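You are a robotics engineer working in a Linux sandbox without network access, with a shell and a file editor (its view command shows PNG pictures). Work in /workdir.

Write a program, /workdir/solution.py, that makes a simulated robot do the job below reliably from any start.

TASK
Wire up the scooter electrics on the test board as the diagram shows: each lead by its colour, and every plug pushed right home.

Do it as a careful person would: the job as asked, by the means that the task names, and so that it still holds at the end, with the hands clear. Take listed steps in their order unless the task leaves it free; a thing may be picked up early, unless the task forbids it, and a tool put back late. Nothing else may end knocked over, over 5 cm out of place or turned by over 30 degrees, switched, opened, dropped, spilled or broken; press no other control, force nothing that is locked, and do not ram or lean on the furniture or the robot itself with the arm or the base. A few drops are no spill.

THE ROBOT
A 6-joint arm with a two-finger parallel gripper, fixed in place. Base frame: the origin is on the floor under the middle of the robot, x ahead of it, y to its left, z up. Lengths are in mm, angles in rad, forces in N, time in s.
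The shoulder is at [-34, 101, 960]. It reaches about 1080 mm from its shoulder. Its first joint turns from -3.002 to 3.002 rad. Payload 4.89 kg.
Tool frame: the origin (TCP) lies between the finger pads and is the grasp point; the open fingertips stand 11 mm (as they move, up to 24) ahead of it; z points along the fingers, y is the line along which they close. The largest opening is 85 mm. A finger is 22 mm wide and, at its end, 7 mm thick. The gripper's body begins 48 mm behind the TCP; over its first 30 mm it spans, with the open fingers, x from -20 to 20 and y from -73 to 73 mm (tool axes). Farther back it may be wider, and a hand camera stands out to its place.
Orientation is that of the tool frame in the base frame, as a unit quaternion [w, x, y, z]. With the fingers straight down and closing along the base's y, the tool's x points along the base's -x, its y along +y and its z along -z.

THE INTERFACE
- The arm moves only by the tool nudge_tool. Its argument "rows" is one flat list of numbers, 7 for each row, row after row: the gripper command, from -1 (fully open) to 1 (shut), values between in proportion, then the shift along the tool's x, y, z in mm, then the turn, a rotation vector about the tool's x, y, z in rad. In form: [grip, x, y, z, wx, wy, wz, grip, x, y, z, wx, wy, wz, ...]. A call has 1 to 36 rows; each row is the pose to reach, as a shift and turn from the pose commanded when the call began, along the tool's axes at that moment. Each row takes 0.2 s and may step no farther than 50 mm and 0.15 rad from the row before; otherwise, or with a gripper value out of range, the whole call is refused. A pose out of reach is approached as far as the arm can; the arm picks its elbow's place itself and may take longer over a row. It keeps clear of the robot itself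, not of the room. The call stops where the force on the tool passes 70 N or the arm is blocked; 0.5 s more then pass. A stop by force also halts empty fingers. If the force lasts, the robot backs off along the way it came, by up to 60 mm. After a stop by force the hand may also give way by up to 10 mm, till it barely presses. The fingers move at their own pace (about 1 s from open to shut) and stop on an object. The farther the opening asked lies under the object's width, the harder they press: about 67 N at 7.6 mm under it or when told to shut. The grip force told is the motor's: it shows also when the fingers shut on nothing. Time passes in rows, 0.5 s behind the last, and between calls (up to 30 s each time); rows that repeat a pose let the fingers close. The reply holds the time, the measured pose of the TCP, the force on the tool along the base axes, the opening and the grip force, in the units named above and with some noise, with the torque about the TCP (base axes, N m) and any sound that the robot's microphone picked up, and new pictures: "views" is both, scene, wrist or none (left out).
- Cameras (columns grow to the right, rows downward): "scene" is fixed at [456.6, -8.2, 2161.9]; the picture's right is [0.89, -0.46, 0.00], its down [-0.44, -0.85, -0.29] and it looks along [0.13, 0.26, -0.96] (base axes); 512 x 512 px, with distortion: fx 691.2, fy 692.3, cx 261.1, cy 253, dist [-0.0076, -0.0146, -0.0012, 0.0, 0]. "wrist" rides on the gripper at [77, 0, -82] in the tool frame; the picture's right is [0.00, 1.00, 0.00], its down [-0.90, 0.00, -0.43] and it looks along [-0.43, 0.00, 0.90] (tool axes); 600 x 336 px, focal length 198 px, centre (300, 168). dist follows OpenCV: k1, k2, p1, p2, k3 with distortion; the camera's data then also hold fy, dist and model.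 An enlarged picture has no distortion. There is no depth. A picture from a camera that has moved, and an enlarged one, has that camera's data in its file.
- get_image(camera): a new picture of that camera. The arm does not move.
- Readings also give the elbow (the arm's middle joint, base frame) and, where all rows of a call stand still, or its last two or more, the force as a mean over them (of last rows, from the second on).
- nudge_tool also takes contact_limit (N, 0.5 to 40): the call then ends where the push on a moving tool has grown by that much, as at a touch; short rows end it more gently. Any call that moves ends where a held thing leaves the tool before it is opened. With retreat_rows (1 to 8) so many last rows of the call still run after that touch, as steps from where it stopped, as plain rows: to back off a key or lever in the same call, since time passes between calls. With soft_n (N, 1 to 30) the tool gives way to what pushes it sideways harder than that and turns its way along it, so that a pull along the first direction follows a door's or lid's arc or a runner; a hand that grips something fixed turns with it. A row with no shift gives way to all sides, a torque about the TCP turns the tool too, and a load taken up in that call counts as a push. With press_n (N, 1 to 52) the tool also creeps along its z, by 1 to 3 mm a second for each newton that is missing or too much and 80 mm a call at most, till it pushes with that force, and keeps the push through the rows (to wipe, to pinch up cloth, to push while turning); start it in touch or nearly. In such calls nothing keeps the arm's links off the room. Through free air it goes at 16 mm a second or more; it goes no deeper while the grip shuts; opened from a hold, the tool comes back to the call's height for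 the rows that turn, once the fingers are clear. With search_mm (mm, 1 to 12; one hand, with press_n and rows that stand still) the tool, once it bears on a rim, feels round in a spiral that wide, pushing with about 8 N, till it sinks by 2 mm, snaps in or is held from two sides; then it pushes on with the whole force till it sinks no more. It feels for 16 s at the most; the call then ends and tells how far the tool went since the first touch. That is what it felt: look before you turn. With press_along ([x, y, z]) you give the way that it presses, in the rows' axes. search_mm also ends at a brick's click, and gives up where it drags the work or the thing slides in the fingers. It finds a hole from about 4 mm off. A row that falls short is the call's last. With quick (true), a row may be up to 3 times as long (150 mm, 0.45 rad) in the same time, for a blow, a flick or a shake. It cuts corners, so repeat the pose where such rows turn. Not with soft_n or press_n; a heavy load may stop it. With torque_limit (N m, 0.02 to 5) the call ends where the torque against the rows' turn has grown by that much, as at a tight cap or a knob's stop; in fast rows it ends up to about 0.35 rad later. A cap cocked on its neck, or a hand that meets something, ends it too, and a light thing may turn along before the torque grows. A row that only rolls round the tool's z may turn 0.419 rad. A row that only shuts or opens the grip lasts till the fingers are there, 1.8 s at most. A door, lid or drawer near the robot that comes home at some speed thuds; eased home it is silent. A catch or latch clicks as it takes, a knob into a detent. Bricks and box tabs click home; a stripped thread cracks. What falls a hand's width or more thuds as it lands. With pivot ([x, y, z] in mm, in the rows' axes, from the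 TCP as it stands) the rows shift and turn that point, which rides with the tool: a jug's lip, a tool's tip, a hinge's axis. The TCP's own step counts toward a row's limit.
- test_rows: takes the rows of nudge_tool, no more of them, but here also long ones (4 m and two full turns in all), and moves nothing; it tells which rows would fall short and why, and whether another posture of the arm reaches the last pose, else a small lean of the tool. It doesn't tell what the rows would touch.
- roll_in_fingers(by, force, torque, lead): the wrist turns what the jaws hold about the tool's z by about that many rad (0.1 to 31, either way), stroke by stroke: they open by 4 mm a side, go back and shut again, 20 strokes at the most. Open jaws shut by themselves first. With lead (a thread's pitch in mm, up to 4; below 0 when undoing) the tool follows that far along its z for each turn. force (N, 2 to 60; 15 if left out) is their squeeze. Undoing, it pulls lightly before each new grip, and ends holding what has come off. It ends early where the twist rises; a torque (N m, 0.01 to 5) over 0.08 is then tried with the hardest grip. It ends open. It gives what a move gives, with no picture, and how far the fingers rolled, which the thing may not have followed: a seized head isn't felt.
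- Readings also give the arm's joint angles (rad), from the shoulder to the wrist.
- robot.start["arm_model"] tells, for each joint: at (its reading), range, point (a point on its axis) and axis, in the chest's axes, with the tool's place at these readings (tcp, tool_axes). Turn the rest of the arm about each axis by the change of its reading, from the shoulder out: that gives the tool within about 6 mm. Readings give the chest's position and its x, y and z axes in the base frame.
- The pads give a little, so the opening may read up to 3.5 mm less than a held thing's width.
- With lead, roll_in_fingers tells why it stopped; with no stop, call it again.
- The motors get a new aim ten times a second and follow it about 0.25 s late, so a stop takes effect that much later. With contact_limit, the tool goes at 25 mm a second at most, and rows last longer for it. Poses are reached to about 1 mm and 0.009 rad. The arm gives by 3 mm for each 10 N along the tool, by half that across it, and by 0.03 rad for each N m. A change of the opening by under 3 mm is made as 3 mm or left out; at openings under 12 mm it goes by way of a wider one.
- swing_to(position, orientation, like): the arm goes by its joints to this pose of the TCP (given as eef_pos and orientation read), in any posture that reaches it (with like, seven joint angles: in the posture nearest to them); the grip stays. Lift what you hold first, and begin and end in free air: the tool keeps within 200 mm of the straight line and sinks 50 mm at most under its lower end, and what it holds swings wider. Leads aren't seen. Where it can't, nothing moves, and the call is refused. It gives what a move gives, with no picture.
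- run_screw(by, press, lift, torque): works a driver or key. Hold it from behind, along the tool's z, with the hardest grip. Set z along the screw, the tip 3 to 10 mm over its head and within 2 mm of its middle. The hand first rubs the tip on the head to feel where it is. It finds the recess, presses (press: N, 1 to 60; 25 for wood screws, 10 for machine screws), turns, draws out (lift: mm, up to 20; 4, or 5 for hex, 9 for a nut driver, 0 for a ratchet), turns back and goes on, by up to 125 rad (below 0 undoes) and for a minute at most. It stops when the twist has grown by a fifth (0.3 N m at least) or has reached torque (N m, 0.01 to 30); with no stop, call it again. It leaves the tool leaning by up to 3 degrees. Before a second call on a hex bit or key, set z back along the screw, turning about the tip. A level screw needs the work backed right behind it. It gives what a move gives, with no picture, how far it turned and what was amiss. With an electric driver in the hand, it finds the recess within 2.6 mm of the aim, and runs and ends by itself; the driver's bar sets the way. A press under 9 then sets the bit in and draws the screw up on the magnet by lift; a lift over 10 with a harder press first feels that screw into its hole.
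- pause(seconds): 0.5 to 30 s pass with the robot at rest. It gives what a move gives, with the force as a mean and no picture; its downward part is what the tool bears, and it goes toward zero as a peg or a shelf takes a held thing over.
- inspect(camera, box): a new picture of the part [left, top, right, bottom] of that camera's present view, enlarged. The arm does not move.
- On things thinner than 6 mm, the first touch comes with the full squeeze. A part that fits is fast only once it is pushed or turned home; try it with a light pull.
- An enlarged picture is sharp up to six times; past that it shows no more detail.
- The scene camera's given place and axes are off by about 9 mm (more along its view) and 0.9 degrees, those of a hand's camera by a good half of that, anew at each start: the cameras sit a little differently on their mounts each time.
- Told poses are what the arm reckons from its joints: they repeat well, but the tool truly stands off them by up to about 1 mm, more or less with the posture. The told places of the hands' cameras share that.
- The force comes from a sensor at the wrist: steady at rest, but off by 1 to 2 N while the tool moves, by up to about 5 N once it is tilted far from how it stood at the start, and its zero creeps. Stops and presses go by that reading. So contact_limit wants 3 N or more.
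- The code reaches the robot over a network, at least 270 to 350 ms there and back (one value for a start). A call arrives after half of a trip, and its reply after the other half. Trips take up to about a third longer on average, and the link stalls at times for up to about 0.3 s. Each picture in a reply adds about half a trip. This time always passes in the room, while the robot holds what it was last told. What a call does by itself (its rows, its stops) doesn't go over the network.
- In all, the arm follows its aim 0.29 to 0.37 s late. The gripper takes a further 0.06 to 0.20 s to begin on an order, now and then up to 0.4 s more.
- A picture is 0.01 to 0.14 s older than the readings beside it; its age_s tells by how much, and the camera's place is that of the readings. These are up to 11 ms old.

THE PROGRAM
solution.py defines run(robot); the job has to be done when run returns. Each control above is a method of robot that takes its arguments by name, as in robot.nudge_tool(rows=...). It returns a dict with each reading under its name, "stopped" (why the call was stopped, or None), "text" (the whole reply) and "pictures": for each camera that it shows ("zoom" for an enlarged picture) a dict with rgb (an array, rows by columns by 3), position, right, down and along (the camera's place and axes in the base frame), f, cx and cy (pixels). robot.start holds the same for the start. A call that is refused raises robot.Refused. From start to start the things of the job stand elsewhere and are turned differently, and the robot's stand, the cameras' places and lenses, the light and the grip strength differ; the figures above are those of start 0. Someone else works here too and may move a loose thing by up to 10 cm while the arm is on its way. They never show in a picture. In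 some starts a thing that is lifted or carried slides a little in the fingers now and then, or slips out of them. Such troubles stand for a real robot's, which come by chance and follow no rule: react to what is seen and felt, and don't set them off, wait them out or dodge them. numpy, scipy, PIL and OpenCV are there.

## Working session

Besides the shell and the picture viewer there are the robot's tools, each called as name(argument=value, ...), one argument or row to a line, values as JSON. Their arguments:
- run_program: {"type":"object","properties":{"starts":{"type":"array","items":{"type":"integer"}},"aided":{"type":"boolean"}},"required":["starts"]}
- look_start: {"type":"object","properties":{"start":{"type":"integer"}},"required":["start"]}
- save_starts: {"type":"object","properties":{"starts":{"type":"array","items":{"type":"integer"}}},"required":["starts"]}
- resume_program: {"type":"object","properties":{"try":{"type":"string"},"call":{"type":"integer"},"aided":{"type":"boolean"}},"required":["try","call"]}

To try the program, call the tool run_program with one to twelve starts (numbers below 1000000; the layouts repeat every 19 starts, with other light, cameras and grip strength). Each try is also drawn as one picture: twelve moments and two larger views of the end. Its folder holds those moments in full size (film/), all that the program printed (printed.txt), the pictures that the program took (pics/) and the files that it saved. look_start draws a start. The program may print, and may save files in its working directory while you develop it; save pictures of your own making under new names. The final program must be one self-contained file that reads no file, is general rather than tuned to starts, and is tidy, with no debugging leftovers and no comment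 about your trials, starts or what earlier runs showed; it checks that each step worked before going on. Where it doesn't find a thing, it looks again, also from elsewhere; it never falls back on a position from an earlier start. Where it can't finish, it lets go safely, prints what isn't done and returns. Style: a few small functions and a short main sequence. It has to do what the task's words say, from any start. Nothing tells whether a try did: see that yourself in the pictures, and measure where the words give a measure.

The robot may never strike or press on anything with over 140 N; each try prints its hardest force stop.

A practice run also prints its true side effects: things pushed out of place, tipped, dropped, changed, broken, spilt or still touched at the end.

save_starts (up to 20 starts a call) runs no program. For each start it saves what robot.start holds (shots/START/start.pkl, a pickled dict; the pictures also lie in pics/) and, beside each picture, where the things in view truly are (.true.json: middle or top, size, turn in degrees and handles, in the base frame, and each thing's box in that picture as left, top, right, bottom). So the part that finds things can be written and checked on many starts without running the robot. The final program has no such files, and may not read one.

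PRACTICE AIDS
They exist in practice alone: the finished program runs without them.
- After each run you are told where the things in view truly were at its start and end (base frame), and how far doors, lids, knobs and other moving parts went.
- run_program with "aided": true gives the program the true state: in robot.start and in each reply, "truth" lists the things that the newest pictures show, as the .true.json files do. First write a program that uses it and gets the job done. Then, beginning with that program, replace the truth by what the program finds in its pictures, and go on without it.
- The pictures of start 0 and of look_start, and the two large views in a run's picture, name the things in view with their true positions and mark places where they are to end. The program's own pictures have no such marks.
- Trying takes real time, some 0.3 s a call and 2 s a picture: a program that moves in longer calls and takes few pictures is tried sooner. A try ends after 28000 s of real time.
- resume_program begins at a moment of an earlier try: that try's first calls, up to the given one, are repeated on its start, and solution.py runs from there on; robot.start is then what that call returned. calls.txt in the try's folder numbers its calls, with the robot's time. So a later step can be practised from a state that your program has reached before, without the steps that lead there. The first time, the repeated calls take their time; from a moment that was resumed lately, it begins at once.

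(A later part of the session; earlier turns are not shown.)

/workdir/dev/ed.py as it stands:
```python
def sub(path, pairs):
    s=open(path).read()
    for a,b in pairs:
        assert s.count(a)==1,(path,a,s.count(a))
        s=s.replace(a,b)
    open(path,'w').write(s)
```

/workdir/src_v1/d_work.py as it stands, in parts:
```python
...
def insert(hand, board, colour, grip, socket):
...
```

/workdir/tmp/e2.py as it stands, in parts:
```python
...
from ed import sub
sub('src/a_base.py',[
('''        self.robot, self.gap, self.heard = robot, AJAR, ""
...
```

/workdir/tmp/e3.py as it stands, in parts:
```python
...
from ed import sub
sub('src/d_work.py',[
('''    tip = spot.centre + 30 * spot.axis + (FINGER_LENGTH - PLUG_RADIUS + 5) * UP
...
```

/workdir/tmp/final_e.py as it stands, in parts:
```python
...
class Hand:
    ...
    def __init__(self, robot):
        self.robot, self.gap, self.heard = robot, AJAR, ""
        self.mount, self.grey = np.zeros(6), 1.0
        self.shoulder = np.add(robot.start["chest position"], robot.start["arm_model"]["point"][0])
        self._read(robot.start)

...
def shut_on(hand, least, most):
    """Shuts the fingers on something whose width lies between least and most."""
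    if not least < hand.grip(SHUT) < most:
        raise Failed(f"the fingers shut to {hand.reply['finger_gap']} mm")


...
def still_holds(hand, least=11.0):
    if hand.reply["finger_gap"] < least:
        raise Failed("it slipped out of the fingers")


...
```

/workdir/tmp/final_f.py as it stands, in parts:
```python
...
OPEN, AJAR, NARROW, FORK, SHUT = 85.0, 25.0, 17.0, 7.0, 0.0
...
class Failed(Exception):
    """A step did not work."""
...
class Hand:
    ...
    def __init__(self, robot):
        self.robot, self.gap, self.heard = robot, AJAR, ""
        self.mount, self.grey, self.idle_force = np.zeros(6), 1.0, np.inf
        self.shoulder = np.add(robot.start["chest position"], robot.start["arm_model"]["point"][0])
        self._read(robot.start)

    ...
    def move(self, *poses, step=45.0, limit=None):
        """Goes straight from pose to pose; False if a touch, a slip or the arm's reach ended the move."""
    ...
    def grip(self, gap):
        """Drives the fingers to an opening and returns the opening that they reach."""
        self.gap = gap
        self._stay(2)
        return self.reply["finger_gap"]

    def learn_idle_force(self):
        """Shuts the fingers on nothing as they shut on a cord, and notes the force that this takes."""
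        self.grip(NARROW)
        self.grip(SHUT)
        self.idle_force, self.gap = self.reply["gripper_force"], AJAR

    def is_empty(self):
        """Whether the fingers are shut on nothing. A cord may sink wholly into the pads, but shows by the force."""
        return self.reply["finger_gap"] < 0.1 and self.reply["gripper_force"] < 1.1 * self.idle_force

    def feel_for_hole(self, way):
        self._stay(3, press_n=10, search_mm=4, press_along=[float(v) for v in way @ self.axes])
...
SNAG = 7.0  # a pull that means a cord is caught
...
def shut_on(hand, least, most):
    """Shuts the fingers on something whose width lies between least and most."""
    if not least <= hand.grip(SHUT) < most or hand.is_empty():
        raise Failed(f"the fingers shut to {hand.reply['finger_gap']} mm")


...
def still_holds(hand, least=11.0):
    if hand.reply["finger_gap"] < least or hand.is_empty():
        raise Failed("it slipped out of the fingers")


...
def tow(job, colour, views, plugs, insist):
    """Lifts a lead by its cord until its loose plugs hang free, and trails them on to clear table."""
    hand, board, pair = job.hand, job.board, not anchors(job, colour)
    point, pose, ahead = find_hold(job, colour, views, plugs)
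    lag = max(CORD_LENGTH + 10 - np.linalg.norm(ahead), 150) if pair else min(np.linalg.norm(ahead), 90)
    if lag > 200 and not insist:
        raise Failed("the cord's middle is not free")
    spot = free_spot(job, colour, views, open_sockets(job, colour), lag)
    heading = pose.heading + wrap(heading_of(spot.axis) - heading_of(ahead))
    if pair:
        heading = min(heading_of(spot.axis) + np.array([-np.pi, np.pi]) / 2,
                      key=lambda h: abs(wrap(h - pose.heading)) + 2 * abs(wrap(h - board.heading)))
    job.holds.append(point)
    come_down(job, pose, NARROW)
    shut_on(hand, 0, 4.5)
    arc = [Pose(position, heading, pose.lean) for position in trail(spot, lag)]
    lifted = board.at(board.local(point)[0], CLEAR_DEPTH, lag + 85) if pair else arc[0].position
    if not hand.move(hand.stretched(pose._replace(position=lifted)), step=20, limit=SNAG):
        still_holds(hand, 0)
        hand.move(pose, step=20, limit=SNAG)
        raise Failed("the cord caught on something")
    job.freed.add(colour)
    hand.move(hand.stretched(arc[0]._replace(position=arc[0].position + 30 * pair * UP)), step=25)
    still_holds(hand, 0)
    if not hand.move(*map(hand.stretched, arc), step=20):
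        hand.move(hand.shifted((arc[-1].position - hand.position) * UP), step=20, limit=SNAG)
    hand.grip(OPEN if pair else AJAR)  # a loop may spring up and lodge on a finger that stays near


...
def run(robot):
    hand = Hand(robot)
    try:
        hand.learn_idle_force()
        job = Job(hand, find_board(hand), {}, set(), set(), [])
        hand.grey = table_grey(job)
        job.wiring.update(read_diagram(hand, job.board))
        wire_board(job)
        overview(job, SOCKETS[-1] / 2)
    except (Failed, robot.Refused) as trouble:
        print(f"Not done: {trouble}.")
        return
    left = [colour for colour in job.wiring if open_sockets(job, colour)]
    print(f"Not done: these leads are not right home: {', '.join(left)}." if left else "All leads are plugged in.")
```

run_program(
  starts=[933276,163337],
  aided=true,
)

```text
start 933276: the program ran to its end; ended at 34 s after 24 calls; force stops 0; side effects: none; picture: runs/059_start933276/film.png
truly, at the start (base frame, mm): yellow lead middle [295.0, 447.0, 743.0]; yellow plug middle [340.0, 534.0, 746.0], turned -48.0 degrees; yellow plug middle [388.0, 481.0, 746.0], turned -48.0 degrees; red lead middle [371.0, 279.0, 743.0]; red plug middle [384.0, 377.0, 746.0], turned -29.0 degrees; red plug middle [447.0, 341.0, 746.0], turned -29.0 degrees; white lead middle [478.0, 175.0, 743.0]; white plug middle [524.0, 262.0, 746.0], turned -49.0 degrees; white plug middle [571.0, 208.0, 746.0], turned -49.0 degrees; purple lead middle [606.0, 149.0, 743.0]; purple plug middle [648.0, 238.0, 746.0], turned -47.0 degrees; purple plug middle [698.0, 186.0, 746.0], turned -47.0 degrees; blue lead middle [696.0, -7.0, 743.0]; blue plug middle [707.0, 91.0, 746.0], turned -28.0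 degrees; blue plug middle [771.0, 57.0, 746.0], turned -28.0 degrees; green lead middle [776.0, -67.0, 743.0]
truly, at the end (base frame, mm): yellow lead middle [295.0, 447.0, 743.0]; yellow plug middle [340.0, 534.0, 746.0], turned -48.0 degrees; yellow plug middle [388.0, 481.0, 746.0], turned -48.0 degrees; red lead middle [371.0, 279.0, 743.0]; red plug middle [384.0, 377.0, 746.0], turned -29.0 degrees; red plug middle [447.0, 341.0, 746.0], turned -29.0 degrees; white lead middle [478.0, 175.0, 743.0]; white plug middle [524.0, 262.0, 746.0], turned -49.0 degrees; white plug middle [571.0, 208.0, 746.0], turned -49.0 degrees; purple lead middle [606.0, 149.0, 743.0]; purple plug middle [648.0, 238.0, 746.0], turned -47.0 degrees; purple plug middle [698.0, 186.0, 746.0], turned -47.0 degrees; blue lead middle [696.0, -7.0, 743.0]; blue plug middle [707.0, 91.0, 746.0], turned -28.0 degrees; blue plug middle [771.0, 57.0, 746.0], turned -28.0 degrees; green lead middle [776.0, -67.0, 743.0]
85.0 51.7 (1.2, 52.6) (2.4, 52.1) (3.6, 51.3) (4.8, 52.0)
17.0 53.6 (1.2, 53.7) (2.4, 52.9) (3.6, 53.7) (4.8, 54.1)
25.0 54.0 (1.2, 53.6) (2.4, 54.0) (3.5, 53.3) (4.8, 53.4)
17.0 53.6 (1.3, 53.6) (2.5, 53.7) (3.7, 54.3) (4.9, 53.8)

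start 163337: the program ran to its end; ended at 33 s after 24 calls; force stops 0; side effects: none; picture: runs/059_start163337/film.png
truly, at the start (base frame, mm): yellow lead middle [328.0, 513.0, 743.0]; yellow plug middle [369.0, 603.0, 746.0], turned -46.0 degrees; yellow plug middle [418.0, 550.0, 747.0], turned -45.0 degrees; red lead middle [418.0, 527.0, 743.0]; red plug middle [499.0, 583.0, 746.0], turned -77.0 degrees; red plug middle [516.0, 513.0, 746.0], turned -77.0 degrees; white lead middle [544.0, 363.0, 743.0]; white plug middle [575.0, 457.0, 746.0], turned -39.0 degrees; white plug middle [630.0, 411.0, 746.0], turned -39.0 degrees; purple lead middle [660.0, 314.0, 743.0]; purple plug middle [730.0, 383.0, 746.0], turned -67.0 degrees; purple plug middle [758.0, 317.0, 746.0], turned -67.0 degrees; blue lead middle [714.0, 119.0, 742.0]; blue plug middle [687.0, 213.0, 747.0], turned 2.0 degrees; blue plug middle [721.0, 206.0, 747.0], turned 17.0 degrees; green lead middle [801.0, 96.0, 743.0]
truly, at the end (base frame, mm): yellow lead middle [328.0, 513.0, 743.0]; yellow plug middle [369.0, 603.0, 746.0], turned -46.0 degrees; yellow plug middle [418.0, 550.0, 747.0], turned -45.0 degrees; red lead middle [418.0, 527.0, 743.0]; red plug middle [499.0, 583.0, 746.0], turned -77.0 degrees; red plug middle [516.0, 513.0, 746.0], turned -77.0 degrees; white lead middle [544.0, 363.0, 743.0]; white plug middle [575.0, 457.0, 746.0], turned -39.0 degrees; white plug middle [630.0, 411.0, 746.0], turned -39.0 degrees; purple lead middle [660.0, 314.0, 743.0]; purple plug middle [730.0, 383.0, 746.0], turned -67.0 degrees; purple plug middle [758.0, 317.0, 746.0], turned -67.0 degrees; blue lead middle [714.0, 119.0, 742.0]; blue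 plug middle [687.0, 213.0, 747.0], turned 2.0 degrees; blue plug middle [721.0, 206.0, 747.0], turned 17.0 degrees; green lead middle [801.0, 96.0, 743.0]
85.0 40.4 (1.1, 40.1) (2.3, 41.2) (3.5, 39.9) (4.6, 40.4)
17.0 42.4 (1.2, 42.7) (2.3, 42.5) (3.5, 42.5) (4.7, 42.6)
25.0 42.1 (1.2, 42.2) (2.3, 42.6) (3.4, 42.0) (4.6, 42.5)
17.0 42.6 (1.2, 42.4) (2.3, 42.6) (3.5, 42.8) (4.6, 42.4)
```

```bash
cd /workdir && cat > tmp/e4.py <<'E'
import sys; sys.path.insert(0,'dev')
from ed import sub
sub('src/a_base.py',[
('self.mount, self.grey, self.idle_force = np.zeros(6), 1.0, np.inf','self.mount, self.grey = np.zeros(6), 1.0'),
('''    def learn_idle_force(self):
        """Shuts the fingers on nothing as they shut on a cord, and notes the force that this takes."""
        self.grip(NARROW)
        self.grip(SHUT)
        self.idle_force, self.gap = self.reply["gripper_force"], AJAR

    def is_empty(self):
        """Whether the fingers are shut on nothing. A cord may sink wholly into the pads, but shows by the force."""
        return self.reply["finger_gap"] < 0.1 and self.reply["gripper_force"] < 1.1 * self.idle_force

''',''),
])
sub('src/d_work.py',[
('    if not least <= hand.grip(SHUT) < most or hand.is_empty():','    if not least < hand.grip(SHUT) < most:'),
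('    if hand.reply["finger_gap"] < least or hand.is_empty():','    if hand.reply["finger_gap"] < least:'),
('''        still_holds(hand, 0)
        hand.move(pose, step=20, limit=SNAG)
        raise Failed("the cord caught on something")
''','''        hand.move(pose, step=20, limit=SNAG)
        raise Failed("the cord caught on something or slipped")
'''),
('''    still_holds(hand, 0)
    if not hand.move(*map''','''    if "left the tool" in str(hand.reply["stopped"]):  # the gap does not tell: a cord may sink wholly into the pads
        raise Failed("the cord slipped out of the fingers")
    if not hand.move(*map'''),
('''        hand.learn_idle_force()
''',''),
])
E
python3 tmp/e4.py && ./build.sh final && cp solution.py tmp/final_f.py && awk 'length>120' solution.py; diff tmp/final_e.py solution.py; python3 -c "
import random; random.seed(11)
print([(19*random.randrange(14000,52000)+l) for l in (15,13,0,9,11,6,15,8,4,13,3,0)])"
```

```text
924a925,934
> def trail(spot, lag):
>     """The hand's way to trail a plug that hangs a lag below it on to a spot.
> 
>     It dips early where the lead's other plug hangs higher, so that this one lands clear of the table's edge."""
>     tip = spot.centre + 30 * spot.axis + (FINGER_LENGTH - PLUG_RADIUS + 5) * UP
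>     rise = min(lag, CORD_LENGTH + 10 - lag)
>     return [tip + (lag + 30) * UP] + [tip + (rise + 30) * np.cos(angle) * UP - (lag + 30) * np.sin(angle) * spot.axis
>                                       for angle in np.radians(np.arange(15, 91, 15))]
> 
> 
939,942c949,950
<     shut_on(hand, 0.5, 4.5)
<     tip = spot.centre + 30 * spot.axis + (FINGER_LENGTH - PLUG_RADIUS + 5) * UP
<     arc = [Pose(tip + (lag + 30) * direction(heading_of(-spot.axis), angle), heading, pose.lean)
<            for angle in np.linspace(np.pi / 2, 0, 7)]
---
>     shut_on(hand, 0, 4.5)
>     arc = [Pose(position, heading, pose.lean) for position in trail(spot, lag)]
945d952
<         still_holds(hand, 0.5)
947c954
<         raise Failed("the cord caught on something")
---
>         raise Failed("the cord caught on something or slipped")
950c957,958
<     still_holds(hand, 0.5)
---
>     if "left the tool" in str(hand.reply["stopped"]):  # the gap does not tell: a cord may sink wholly into the pads
>         raise Failed("the cord slipped out of the fingers")
[829308, 963028, 845804, 828618, 898350, 502461, 495934, 903420, 858405, 497832, 383195, 822073]
```

```bash
cd /workdir && cmp solution.py tmp/final_f.py && echo same && wc -l solution.py && ls runs | tail -5
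```

```text
same
1031 solution.py
057_start789108
057_start933276
058_start933276
059_start163337
059_start933276
```

```bash
cd /workdir && sed -n 1,420p solution.py
```

```text
"""Wires the scooter test board as its diagram shows.

Lengths are in mm, angles in rad, forces in N. A place at the board is given as
(along, depth, height): along the row of sockets from the first one, in from the
units' faces (negative in front of them), and up from the table.
"""
from collections import namedtuple
from itertools import combinations

import cv2
import numpy as np
from scipy import ndimage
from scipy.optimize import least_squares
from scipy.spatial.transform import Rotation

UP = np.array([0.0, 0.0, 1.0])
HUES = {"red": 3, "yellow": 54, "green": 135, "blue": 218, "purple": 275}
COLOURS = [*HUES, "white"]

# The test board.
SOCKETS = np.array([0, 95, 145, 240, 290, 340, 430, 480, 530, 580, 660, 735.0])
SOCKET_HEIGHT, SOCKET_RADIUS = 42.0, 3.25
STATOR, IGNITION, SWITCH = 290.0, 505.0, 660.0  # the middles of three units
BOX_HEIGHT, KNOB_DEPTH, KNOB_HEIGHT = 72.0, 32.0, 90.0  # their tops; the windings and the button on them
BENCH_HEIGHT = 740.0  # only for the first rough look; the survey measures it
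BENCH_FRONT, DIAGRAM_DEPTH = -260.0, 260.0

# A lead. A plug's face is measured from its middle.
PLUG_RADIUS, PLUG_FACE = 6.5, 14.0
PIN_STARTED, NEARLY_HOME, RIGHT_HOME = 8.7, 3.0, 0.9  # the most that it falls short of home at each stage
CORD_RADIUS, CORD_LENGTH = 1.75, 295.0

# The arm and the hand.
ARM_SPAN, ARM_FOLDED, WRIST_OUT, WRIST_ASIDE, WRIST_BACK = 803.0, 300.0, 100.0, 133.0, 242.0
FINGER_LENGTH, FINGER_HALF_WIDTH = 23.7, 11.0
CAMERA, CAMERA_AXES = np.array([77.0, 0.0, -82.0]), np.array([[0, 1, 0], [-0.9, 0, -0.43], [-0.43, 0, 0.9]])
HAND_CORNERS = np.array([(x, side * y, z) for side in (-1, 1) for x, y, z in (
    (-11, 20, 24), (11, 20, 24), (-11, 30, 0), (11, 30, 0), (-20, 68, -45), (20, 68, -45), (100, 48, -60))])
LEAN, WRIST_RANGE, GIVE = 0.2, 2.75, 0.3  # GIVE is in mm for each N
OPEN, AJAR, NARROW, FORK, SHUT = 85.0, 25.0, 17.0, 7.0, 0.0

Pose = namedtuple("Pose", "position heading lean")
Plug = namedtuple("Plug", "centre axis")


class Failed(Exception):
    """A step did not work."""


# ---------------------------------------------------------------- geometry

def unit(v):
    return v / np.linalg.norm(v, axis=-1, keepdims=True)


def wrap(angle):
    return (angle + np.pi) % (2 * np.pi) - np.pi


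def direction(heading, tilt=0.0):
    return np.array([np.cos(heading) * np.cos(tilt), np.sin(heading) * np.cos(tilt), np.sin(tilt)])


def heading_of(v):
    return np.arctan2(v[1], v[0])


def tool_axes(heading, lean):
    """Fingers down and leaning towards the heading, the camera behind them."""
    x, z = -direction(heading, lean), direction(heading, lean - np.pi / 2)
    return np.column_stack([x, np.cross(z, x), z])


class Frame:
    """An upright frame whose second axis points along a heading."""

    def __init__(self, origin, heading):
        self.origin, self.heading = np.asarray(origin, float), heading
        self.axes = np.array([direction(heading - np.pi / 2), direction(heading), UP])

    def at(self, along, depth, height=0.0):
        return self.origin + np.stack(np.broadcast_arrays(along, depth, height), -1) @ self.axes

    def local(self, point):
        return (point - self.origin) @ self.axes.T

    def grid(self, half_width, half_depth, step):
        return self.at(*np.meshgrid(np.arange(-half_width, half_width + 1e-6, step),
                                    np.arange(-half_depth, half_depth + 1e-6, step)))


class View:
    """A picture with its camera, corrected by the error of the camera's mount."""

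    def __init__(self, picture, mount=np.zeros(6), grey=1.0):
        told = np.column_stack([picture["right"], picture["down"], picture["along"]])
        self.picture, self.grey = picture, grey
        self.eye = picture["position"] + told @ mount[:3]
        self.axes = told @ Rotation.from_rotvec(mount[3:]).as_matrix()

    def project(self, points):
        picture, q = self.picture, (points - self.eye) @ self.axes
        xy = q[..., :2] / np.maximum(q[..., 2:], 1.0)
        if "dist" in picture:
            r2 = np.minimum((xy ** 2).sum(-1, keepdims=True), 1.0)
            xy = xy * (1 + r2 * (picture["dist"][0] + r2 * picture["dist"][1]))
        return xy * picture["f"] + [picture["cx"] - 0.5, picture["cy"] - 0.5]

    def sample(self, image, points, outside=0.0):
        pixels = self.project(points).astype(np.float32)
        return cv2.remap(image, pixels, None, cv2.INTER_LINEAR, borderValue=(outside,) * 3)

    def rgb(self):
        """The picture in units of the table's grey, with burnt-out parts kept neutral."""
        return np.minimum(self.picture["rgb"] / self.grey, 255 / np.max(self.grey)).astype(np.float32)

    def tint(self, colour):
        """How strongly each pixel shows a colour."""
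        hue, saturation, value = cv2.split(cv2.cvtColor(self.rgb(), cv2.COLOR_RGB2HSV))
        if colour == "white":
            return (self.picture["rgb"] / self.grey).max(2).astype(np.float32) * np.clip(1 - 2 * saturation, 0, 1)
        off = (hue - HUES[colour] + 180) % 360 - 180
        return value * saturation * np.exp(-(off / 16) ** 2)

    def mask(self, colour):
        """1 where a lead of that colour shows against the table, else 0."""
        tint = self.tint(colour)
        if colour != "white":
            return np.clip(tint / 0.2 - 0.6, 0, 1)
        level = np.where(tint < 0.5, 100, np.minimum(100 * tint, 255)).astype(np.uint8)
        table = cv2.medianBlur(level, int(self.picture["f"] / 4) | 1) / np.float32(100)
        return np.clip((tint / table - 1.1) / 0.12, 0, 1)


def find_edges(view, image, points, normals, reach):
    """Where the image falls most steeply along each normal: offsets and heights of the steps."""
    steps = np.linspace(-reach, reach, 41)
    profiles = view.sample(image, points[:, None] + steps[:, None] * normals[:, None])
    pixel = np.linalg.norm(points[0] - view.eye) / view.picture["f"]
    width = max(pixel / (steps[1] - steps[0]), 1.0)
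    fall = -ndimage.gaussian_filter1d(profiles, width, axis=1, order=1, mode="nearest")
    return steps[fall.argmax(1)], 2.5 * width * fall.max(1)


# ---------------------------------------------------------------- the hand

class Hand:
    """The robot's hand with its camera."""

    def __init__(self, robot):
        self.robot, self.gap, self.heard = robot, AJAR, ""
        self.mount, self.grey = np.zeros(6), 1.0
        self.shoulder = np.add(robot.start["chest position"], robot.start["arm_model"]["point"][0])
        self._read(robot.start)

    def _read(self, reply):
        w, x, y, z = reply["orientation"]
        self.reply = reply
        self.heard += "".join(line for line in reply["text"].splitlines() if line.startswith("heard"))
        self.position = np.array(reply["eef_pos"])
        self.axes = Rotation.from_quat([x, y, z, w]).as_matrix()
        self.heading = np.arctan2(-self.axes[0, 1], self.axes[1, 1])
        self.lean = np.arctan2(-self.axes[2, 0], -self.axes[2, 2])

    def _row(self, pose):
        shift = (pose.position - self.position) @ self.axes
        turn = Rotation.from_matrix(self.axes.T @ tool_axes(pose.heading, pose.lean)).as_rotvec()
        return [float(v) for v in (1 - 2 * self.gap / OPEN, *shift, *turn)]

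    def _stay(self, count, **options):
        self._read(self.robot.nudge_tool(rows=[1 - 2 * self.gap / OPEN, 0, 0, 0, 0, 0, 0] * count, **options))

    def shifted(self, shift=0.0):
        return Pose(self.position + shift, self.heading, self.lean)

    def wrist_angle(self, pose):
        """About how far the wrist stands from the middle of its range."""
        return wrap(pose.heading - heading_of(pose.position - self.shoulder) + 0.2)

    def reaches(self, pose):
        """Whether the arm gets there with its elbow still bent."""
        x, y, z = pose.position - WRIST_BACK * tool_axes(pose.heading, pose.lean)[:, 2] - self.shoulder
        return np.hypot(np.sqrt(max(x * x + y * y - WRIST_ASIDE ** 2, 0)) - WRIST_OUT, z) < ARM_SPAN

    def stretched(self, pose):
        """A pose, leaning either way by as little as it takes to be in reach."""
        poses = [pose._replace(lean=pose.lean + more) for more in sorted(np.arange(-14, 15) / 20, key=abs)]
        return next(filter(self.reaches, poses), pose)

    def move(self, *poses, step=45.0, limit=None):
        """Goes straight from pose to pose; False if a touch, a slip or the arm's reach ended the move."""
        path = [self.shifted()]
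        for pose in poses:
            last = path[-1]
            turn = wrap(pose.heading - last.heading)
            turn += 2 * np.pi * round((self.wrist_angle(pose) - self.wrist_angle(last) - turn) / (2 * np.pi))
            shift, tip = pose.position - last.position, pose.lean - last.lean
            count = 1 + int(max(np.linalg.norm(shift) / step, np.hypot(turn, tip) / 0.13))
            path += [Pose(last.position + k * shift, last.heading + k * turn, last.lean + k * tip)
                     for k in np.arange(1, count + 1) / count]
        options = {} if limit is None else {"contact_limit": limit}
        per_call = 36 if np.ptp([pose.heading for pose in path]) < 2.5 else 18
        for first in range(1, len(path), per_call):
            rows = [v for pose in path[first:first + per_call] for v in self._row(pose)]
            self._read(self.robot.nudge_tool(rows=rows, **options))
            if self.reply["stopped"] or "out of reach" in self.reply["text"]:
                return False
        return True

    def grip(self, gap):
        """Drives the fingers to an opening and returns the opening that they reach."""
        self.gap = gap
        self._stay(2)
        return self.reply["finger_gap"]

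    def feel_for_hole(self, way):
        self._stay(3, press_n=10, search_mm=4, press_along=[float(v) for v in way @ self.axes])

    def ease_off(self, way):
        """Takes back a push along a way, so that the hand stays put when it lets go."""
        push = -way @ self.reply["contact_force"]
        if push > 3:
            self.move(self.shifted(-GIVE * push * way), step=3)

    def look(self, point, zoom):
        """An enlarged picture from the hand's camera, with a point as near its middle as may be."""
        start = self.robot.start["pictures"]["wrist"]
        size = np.array(start["rgb"].shape[1::-1], float)
        sight = CAMERA_AXES @ ((point - self.position) @ self.axes - CAMERA) - self.mount[:3]
        middle = size / 2 + start["f"] * sight[:2] / sight[2]
        corner = np.clip(middle - size / zoom / 2, 0, size - size / zoom)
        box = [int(round(v)) for v in (*corner, *(corner + size / zoom))]
        return View(self.robot.inspect(camera="wrist", box=box)["pictures"]["zoom"], self.mount, self.grey)

    def vantage(self, point, heading, lean, distance, slant):
        """The pose that sees a point from a distance, a slant ahead of the fingers' line.

        It leans more than asked where the arm would not reach."""
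        for lean in lean + np.arange(0, 0.6, 0.05):
            eye = point - distance * direction(heading, lean + slant - np.pi / 2)
            pose = Pose(eye - tool_axes(heading, lean) @ CAMERA, heading, lean)
            if self.reaches(pose):
                break
        return pose

# ---------------------------------------------------------------- the board

def spot_board(picture):
    """The board's rough frame: orange windings, and a red button on a yellow box with a blue box beside it."""
    view = View(picture, grey=np.median(picture["rgb"].reshape(-1, 3), 0))
    hue, saturation, value = cv2.split(cv2.cvtColor(view.rgb(), cv2.COLOR_RGB2HSV))
    orange, red, yellow, blue = (
        np.float32((np.abs((hue - middle + 180) % 360 - 180) < 13) & (saturation > least) & (value > 0.3))
        for middle, least in ((20, 0.5), (0, 0.45), (53, 0.45), (226, 0.35)))
    grid = Frame((BENCH_HEIGHT + KNOB_HEIGHT) * UP, 0.0).grid(1350, 1350, 3.0)

    def blobs(mask, size):
        plan = view.sample(mask, grid)
        peaks = cv2.GaussianBlur(plan, (0, 0), size) - cv2.GaussianBlur(plan, (0, 0), 2.5 * size)
        return grid[(peaks > 0.08) & (peaks == ndimage.maximum_filter(peaks, 15))]

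    def through(stator, switch):
        centre = Frame((stator + switch) / 2, heading_of(switch - stator) + np.pi / 2)
        return Frame(centre.at(-(STATOR + SWITCH) / 2, -KNOB_DEPTH, -KNOB_HEIGHT), centre.heading)

    def likeness(board):
        return np.prod([view.sample(mask, Frame(board.at(along, KNOB_DEPTH, BOX_HEIGHT), board.heading)
                                    .grid(half_width, 30, 4)).mean()
                        for mask, along, half_width in ((blue, IGNITION, 100), (yellow, SWITCH, 28))])

    switches = blobs(red, 2.5)
    board = max((through(stator, switch) for stator in blobs(orange, 6.5) for switch in switches
                 if abs(np.linalg.norm(switch - stator) - (SWITCH - STATOR)) < 35), key=likeness, default=None)
    if board is None or likeness(board) < 0.15:
        raise Failed("the board is not in view")
    return board


def spot_sockets(view, board, along, half_width, half_height, step=0.25):
    """Middles of the dark discs with a bright rim on the units' faces, around a place on the row."""
    grid = board.at(*np.broadcast_arrays(along + np.arange(-half_width, half_width, step), 0.0,
                                         SOCKET_HEIGHT + np.arange(-half_height, half_height, step)[:, None]))
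    image = np.log(cv2.GaussianBlur(view.picture["rgb"].mean(2, dtype=np.float32), (0, 0), 0.5) + 15)
    face = view.sample(image, grid, outside=np.log(15))
    inner = cv2.dilate(cv2.blur(face, (5, 5)), cv2.getStructuringElement(cv2.MORPH_ELLIPSE, (11, 11)))
    angles = np.linspace(0, 2 * np.pi, 16, endpoint=False)
    ring = np.column_stack([np.sin(angles), np.cos(angles)])
    rim = np.min([np.max([np.roll(face, np.round(radius / step * way).astype(int), (0, 1))
                          for radius in (3.2, 3.5, 3.8, 4.1)], 0) for way in ring], 0)
    score = cv2.blur(rim - inner, (3, 3))
    normals = ring @ board.axes[[2, 0]]
    found = []
    for centre in grid[(score > 0.1) & (score == ndimage.maximum_filter(score, 25))]:
        for _ in range(3):
            offsets, _ = find_edges(view, -image, centre + SOCKET_RADIUS * normals, normals, 1.0)
            centre = centre + 2 * offsets @ normals / len(normals)
        if offsets.std() < 0.25 and abs(offsets.mean()) < 0.6:
            found.append(centre)
    return np.reshape(found, (-1, 3))


def fit_board(sightings, board, mount):
    """The board's frame and the camera's mount that best explain (picture, socket, pixel) sightings."""
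    def errors(x):
        frame = Frame(x[:3], x[3])
        misses = [View(picture, x[4:]).project(frame.at(SOCKETS[socket], 0, SOCKET_HEIGHT)) - pixel
                  for picture, socket, pixel in sightings]
        return np.concatenate([*misses, x[4:] / [10, 10, 20, 0.02, 0.02, 0.02]])

    fit = least_squares(errors, [*board.origin, board.heading, *mount], loss="soft_l1", x_scale="jac")
    misses = np.linalg.norm(fit.fun[:-6].reshape(-1, 2), axis=1)
    return Frame(fit.x[:3], fit.x[3]), fit.x[4:], misses


def name_sockets(spots, board, most_shift):
    """Numbers the (view, point) spots that lie as the sockets do, up to one common shift."""
    places = board.local(np.reshape([point for _, point in spots], (-1, 3)))
    shifts = places[:, None] - np.column_stack([SOCKETS, 0 * SOCKETS, 0 * SOCKETS + SOCKET_HEIGHT])
    guesses = [np.zeros(3), *shifts[np.linalg.norm(shifts, axis=-1) < most_shift]]
    agree = max((np.linalg.norm(shifts - guess, axis=-1) < 9 for guess in guesses), key=np.sum)
    return [(spots[k][0].picture, socket, spots[k][0].project(spots[k][1]))
            for k, socket in np.argwhere(agree)]


def survey(hand, board):
    """Measures the board and the camera's mount from the sockets, seen from afar and then from near."""
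    def look(along, turn, lean, distance):
        target = board.at(along, 0, SOCKET_HEIGHT)
        hand.move(hand.vantage(target, board.heading + turn, lean, distance, 0.55))
        return hand.look(target, 2.2).picture, along

    def sight(half_height, most_shift=0, camera_ahead=0.0, board_ahead=0.0):
        """The sockets that show if camera and board are taken to lie so much farther along the line of sight."""
        frame = Frame(board.origin + board_ahead * np.array(shots[0][0]["along"]), board.heading)
        views = [(View(picture, hand.mount + [0, 0, camera_ahead, 0, 0, 0]), along) for picture, along in shots]
        spots = [(view, point) for view, along in views
                 for point in spot_sockets(view, frame, along, 170, half_height)]
        return name_sockets(spots, frame, most_shift)

    def refit(sightings):
        frame, hand.mount, misses = fit_board(sightings, board, hand.mount)
        if (misses < 2).sum() < 2 * len(shots):
            raise Failed("too few sockets are in view")
        return frame

    hand.mount = np.zeros(6)
    shots = [look(along, 0, 0.55, 235) for along in (120, 390, 630)]
    board = refit(max((sight(35, 110, ahead) for ahead in range(-48, 49, 12)), key=len))
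    board = refit(sight(12))
    shots += [look(*pose, 200) for pose in ((670, -0.4, 0.3), (520, 0.6, 0.55), (400, -0.6, 0.15),
                                            (240, 0.6, 0.15), (130, -0.6, 0.55), (60, 0, LEAN))]
    board = refit(max((sight(16, 0, ahead, ahead) for ahead in range(-24, 25, 12)), key=len))
    board = refit(sight(12))
    return refit(sight(8))


def outlooks(hand):
    """Pictures in which to seek the board: the first one, then those of both cameras as the arm swings about."""
    yield hand.robot.start["pictures"]["scene"]
    first_heading = heading_of(hand.position - hand.shoulder)
    for swing in (0.0, 0.6, -0.6, 1.2, -1.2):
        rise = max(hand.shoulder[2] + 120 - hand.position[2], 0)
        headings = np.linspace(heading_of(hand.position - hand.shoulder), first_heading + swing, 5)
        hand.move(hand.shifted(rise * UP), *[Pose(hand.shoulder + 470 * direction(h, 0.5), h, 0) for h in headings])
        yield from [hand.robot.get_image(camera=camera)["pictures"][camera] for camera in ("wrist", "scene")]


def find_board(hand):
    for picture in outlooks(hand):
        try:
            return survey(hand, spot_board(picture))
        except Failed as trouble:
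            print(f"Looking again: {trouble}.")
    raise Failed("the board was not found")


# ---------------------------------------------------------------- the diagram

def spot_wiring(view, board, step=1.25):
    """The two sockets of each colour, from the wires that leave a row of twelve black terminals, or None."""
    along, height = np.meshgrid(np.arange(-150, 1000, step), np.arange(450, -50, -step))
    grid = board.at(along, DIAGRAM_DEPTH, height)
    value = view.sample(view.picture["rgb"].max(2).astype(np.float32), grid) + 1
    paper = cv2.morphologyEx(value, cv2.MORPH_CLOSE, np.ones((17, 17)))
    dark = cv2.GaussianBlur(1 - value / paper, (0, 0), 1.8)
    dots = np.argwhere((dark > 0.4) & (dark == ndimage.maximum_filter(dark, 13)))
    dots = dots[np.argsort(dots[:, 1])]
    tints = [cv2.dilate(cv2.blur(view.sample(view.tint(colour), grid), (3, 5)), np.ones((1, 5))) for colour in HUES]
    wires = np.roll(np.argmax([*tints, np.full_like(value, 0.1)], 0), -10, axis=0)[tuple(dots.T)]
    rows = [np.abs((dots - a) @ (unit(b - a)[::-1] * [1, -1])) < 2.5 for a, b in combinations(dots, 2)]
    rows = [row for row in rows if np.array_equal(np.bincount(wires[row]), [2] * len(COLOURS))]
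    if not rows:
        return None
    order = wires[max(rows, key=lambda row: dark[tuple(dots[row].T)].sum())]
    return {colour: tuple(np.flatnonzero(order == k).tolist()) for k, colour in enumerate(COLOURS)}


def read_diagram(hand, board):
    """Reads the diagram that stands behind the board, from other places if need be."""
    for along, distance in ((420, 520), (420, 450), (260, 520), (580, 520), (420, 600)):
        target = board.at(along, DIAGRAM_DEPTH, 170)
        hand.move(hand.vantage(target, board.heading, 0.7, distance, 0.25))
        wiring = spot_wiring(hand.look(target, 1.8), board)
        if wiring:
            return wiring
    raise Failed("the diagram could not be read")



# ---------------------------------------------------------------- seeing leads

# Patterns of (weight, from, to along the thing, from, to beside its axis).
PLUG_PATTERN = ((1.0, -13, 13, 0, 5), (0.3, -27, -17, 0, 2.5), (-0.4, 19, 28, 0, 6),
                (-0.5, -14, 14, 11, 15), (-0.2, -28, -20, 6.5, 10))
CORD_PATTERN = ((1.0, -10, 10, 0, 1.5), (-5.0, -14, 14, 4.4, 17))
FINGER_PATTERN = ((1.0, -15, 15, 0, 17),)


def match(mask, pattern, turns, step):
    """How well a mask seen from above fits a pattern, for each turn and place."""
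```

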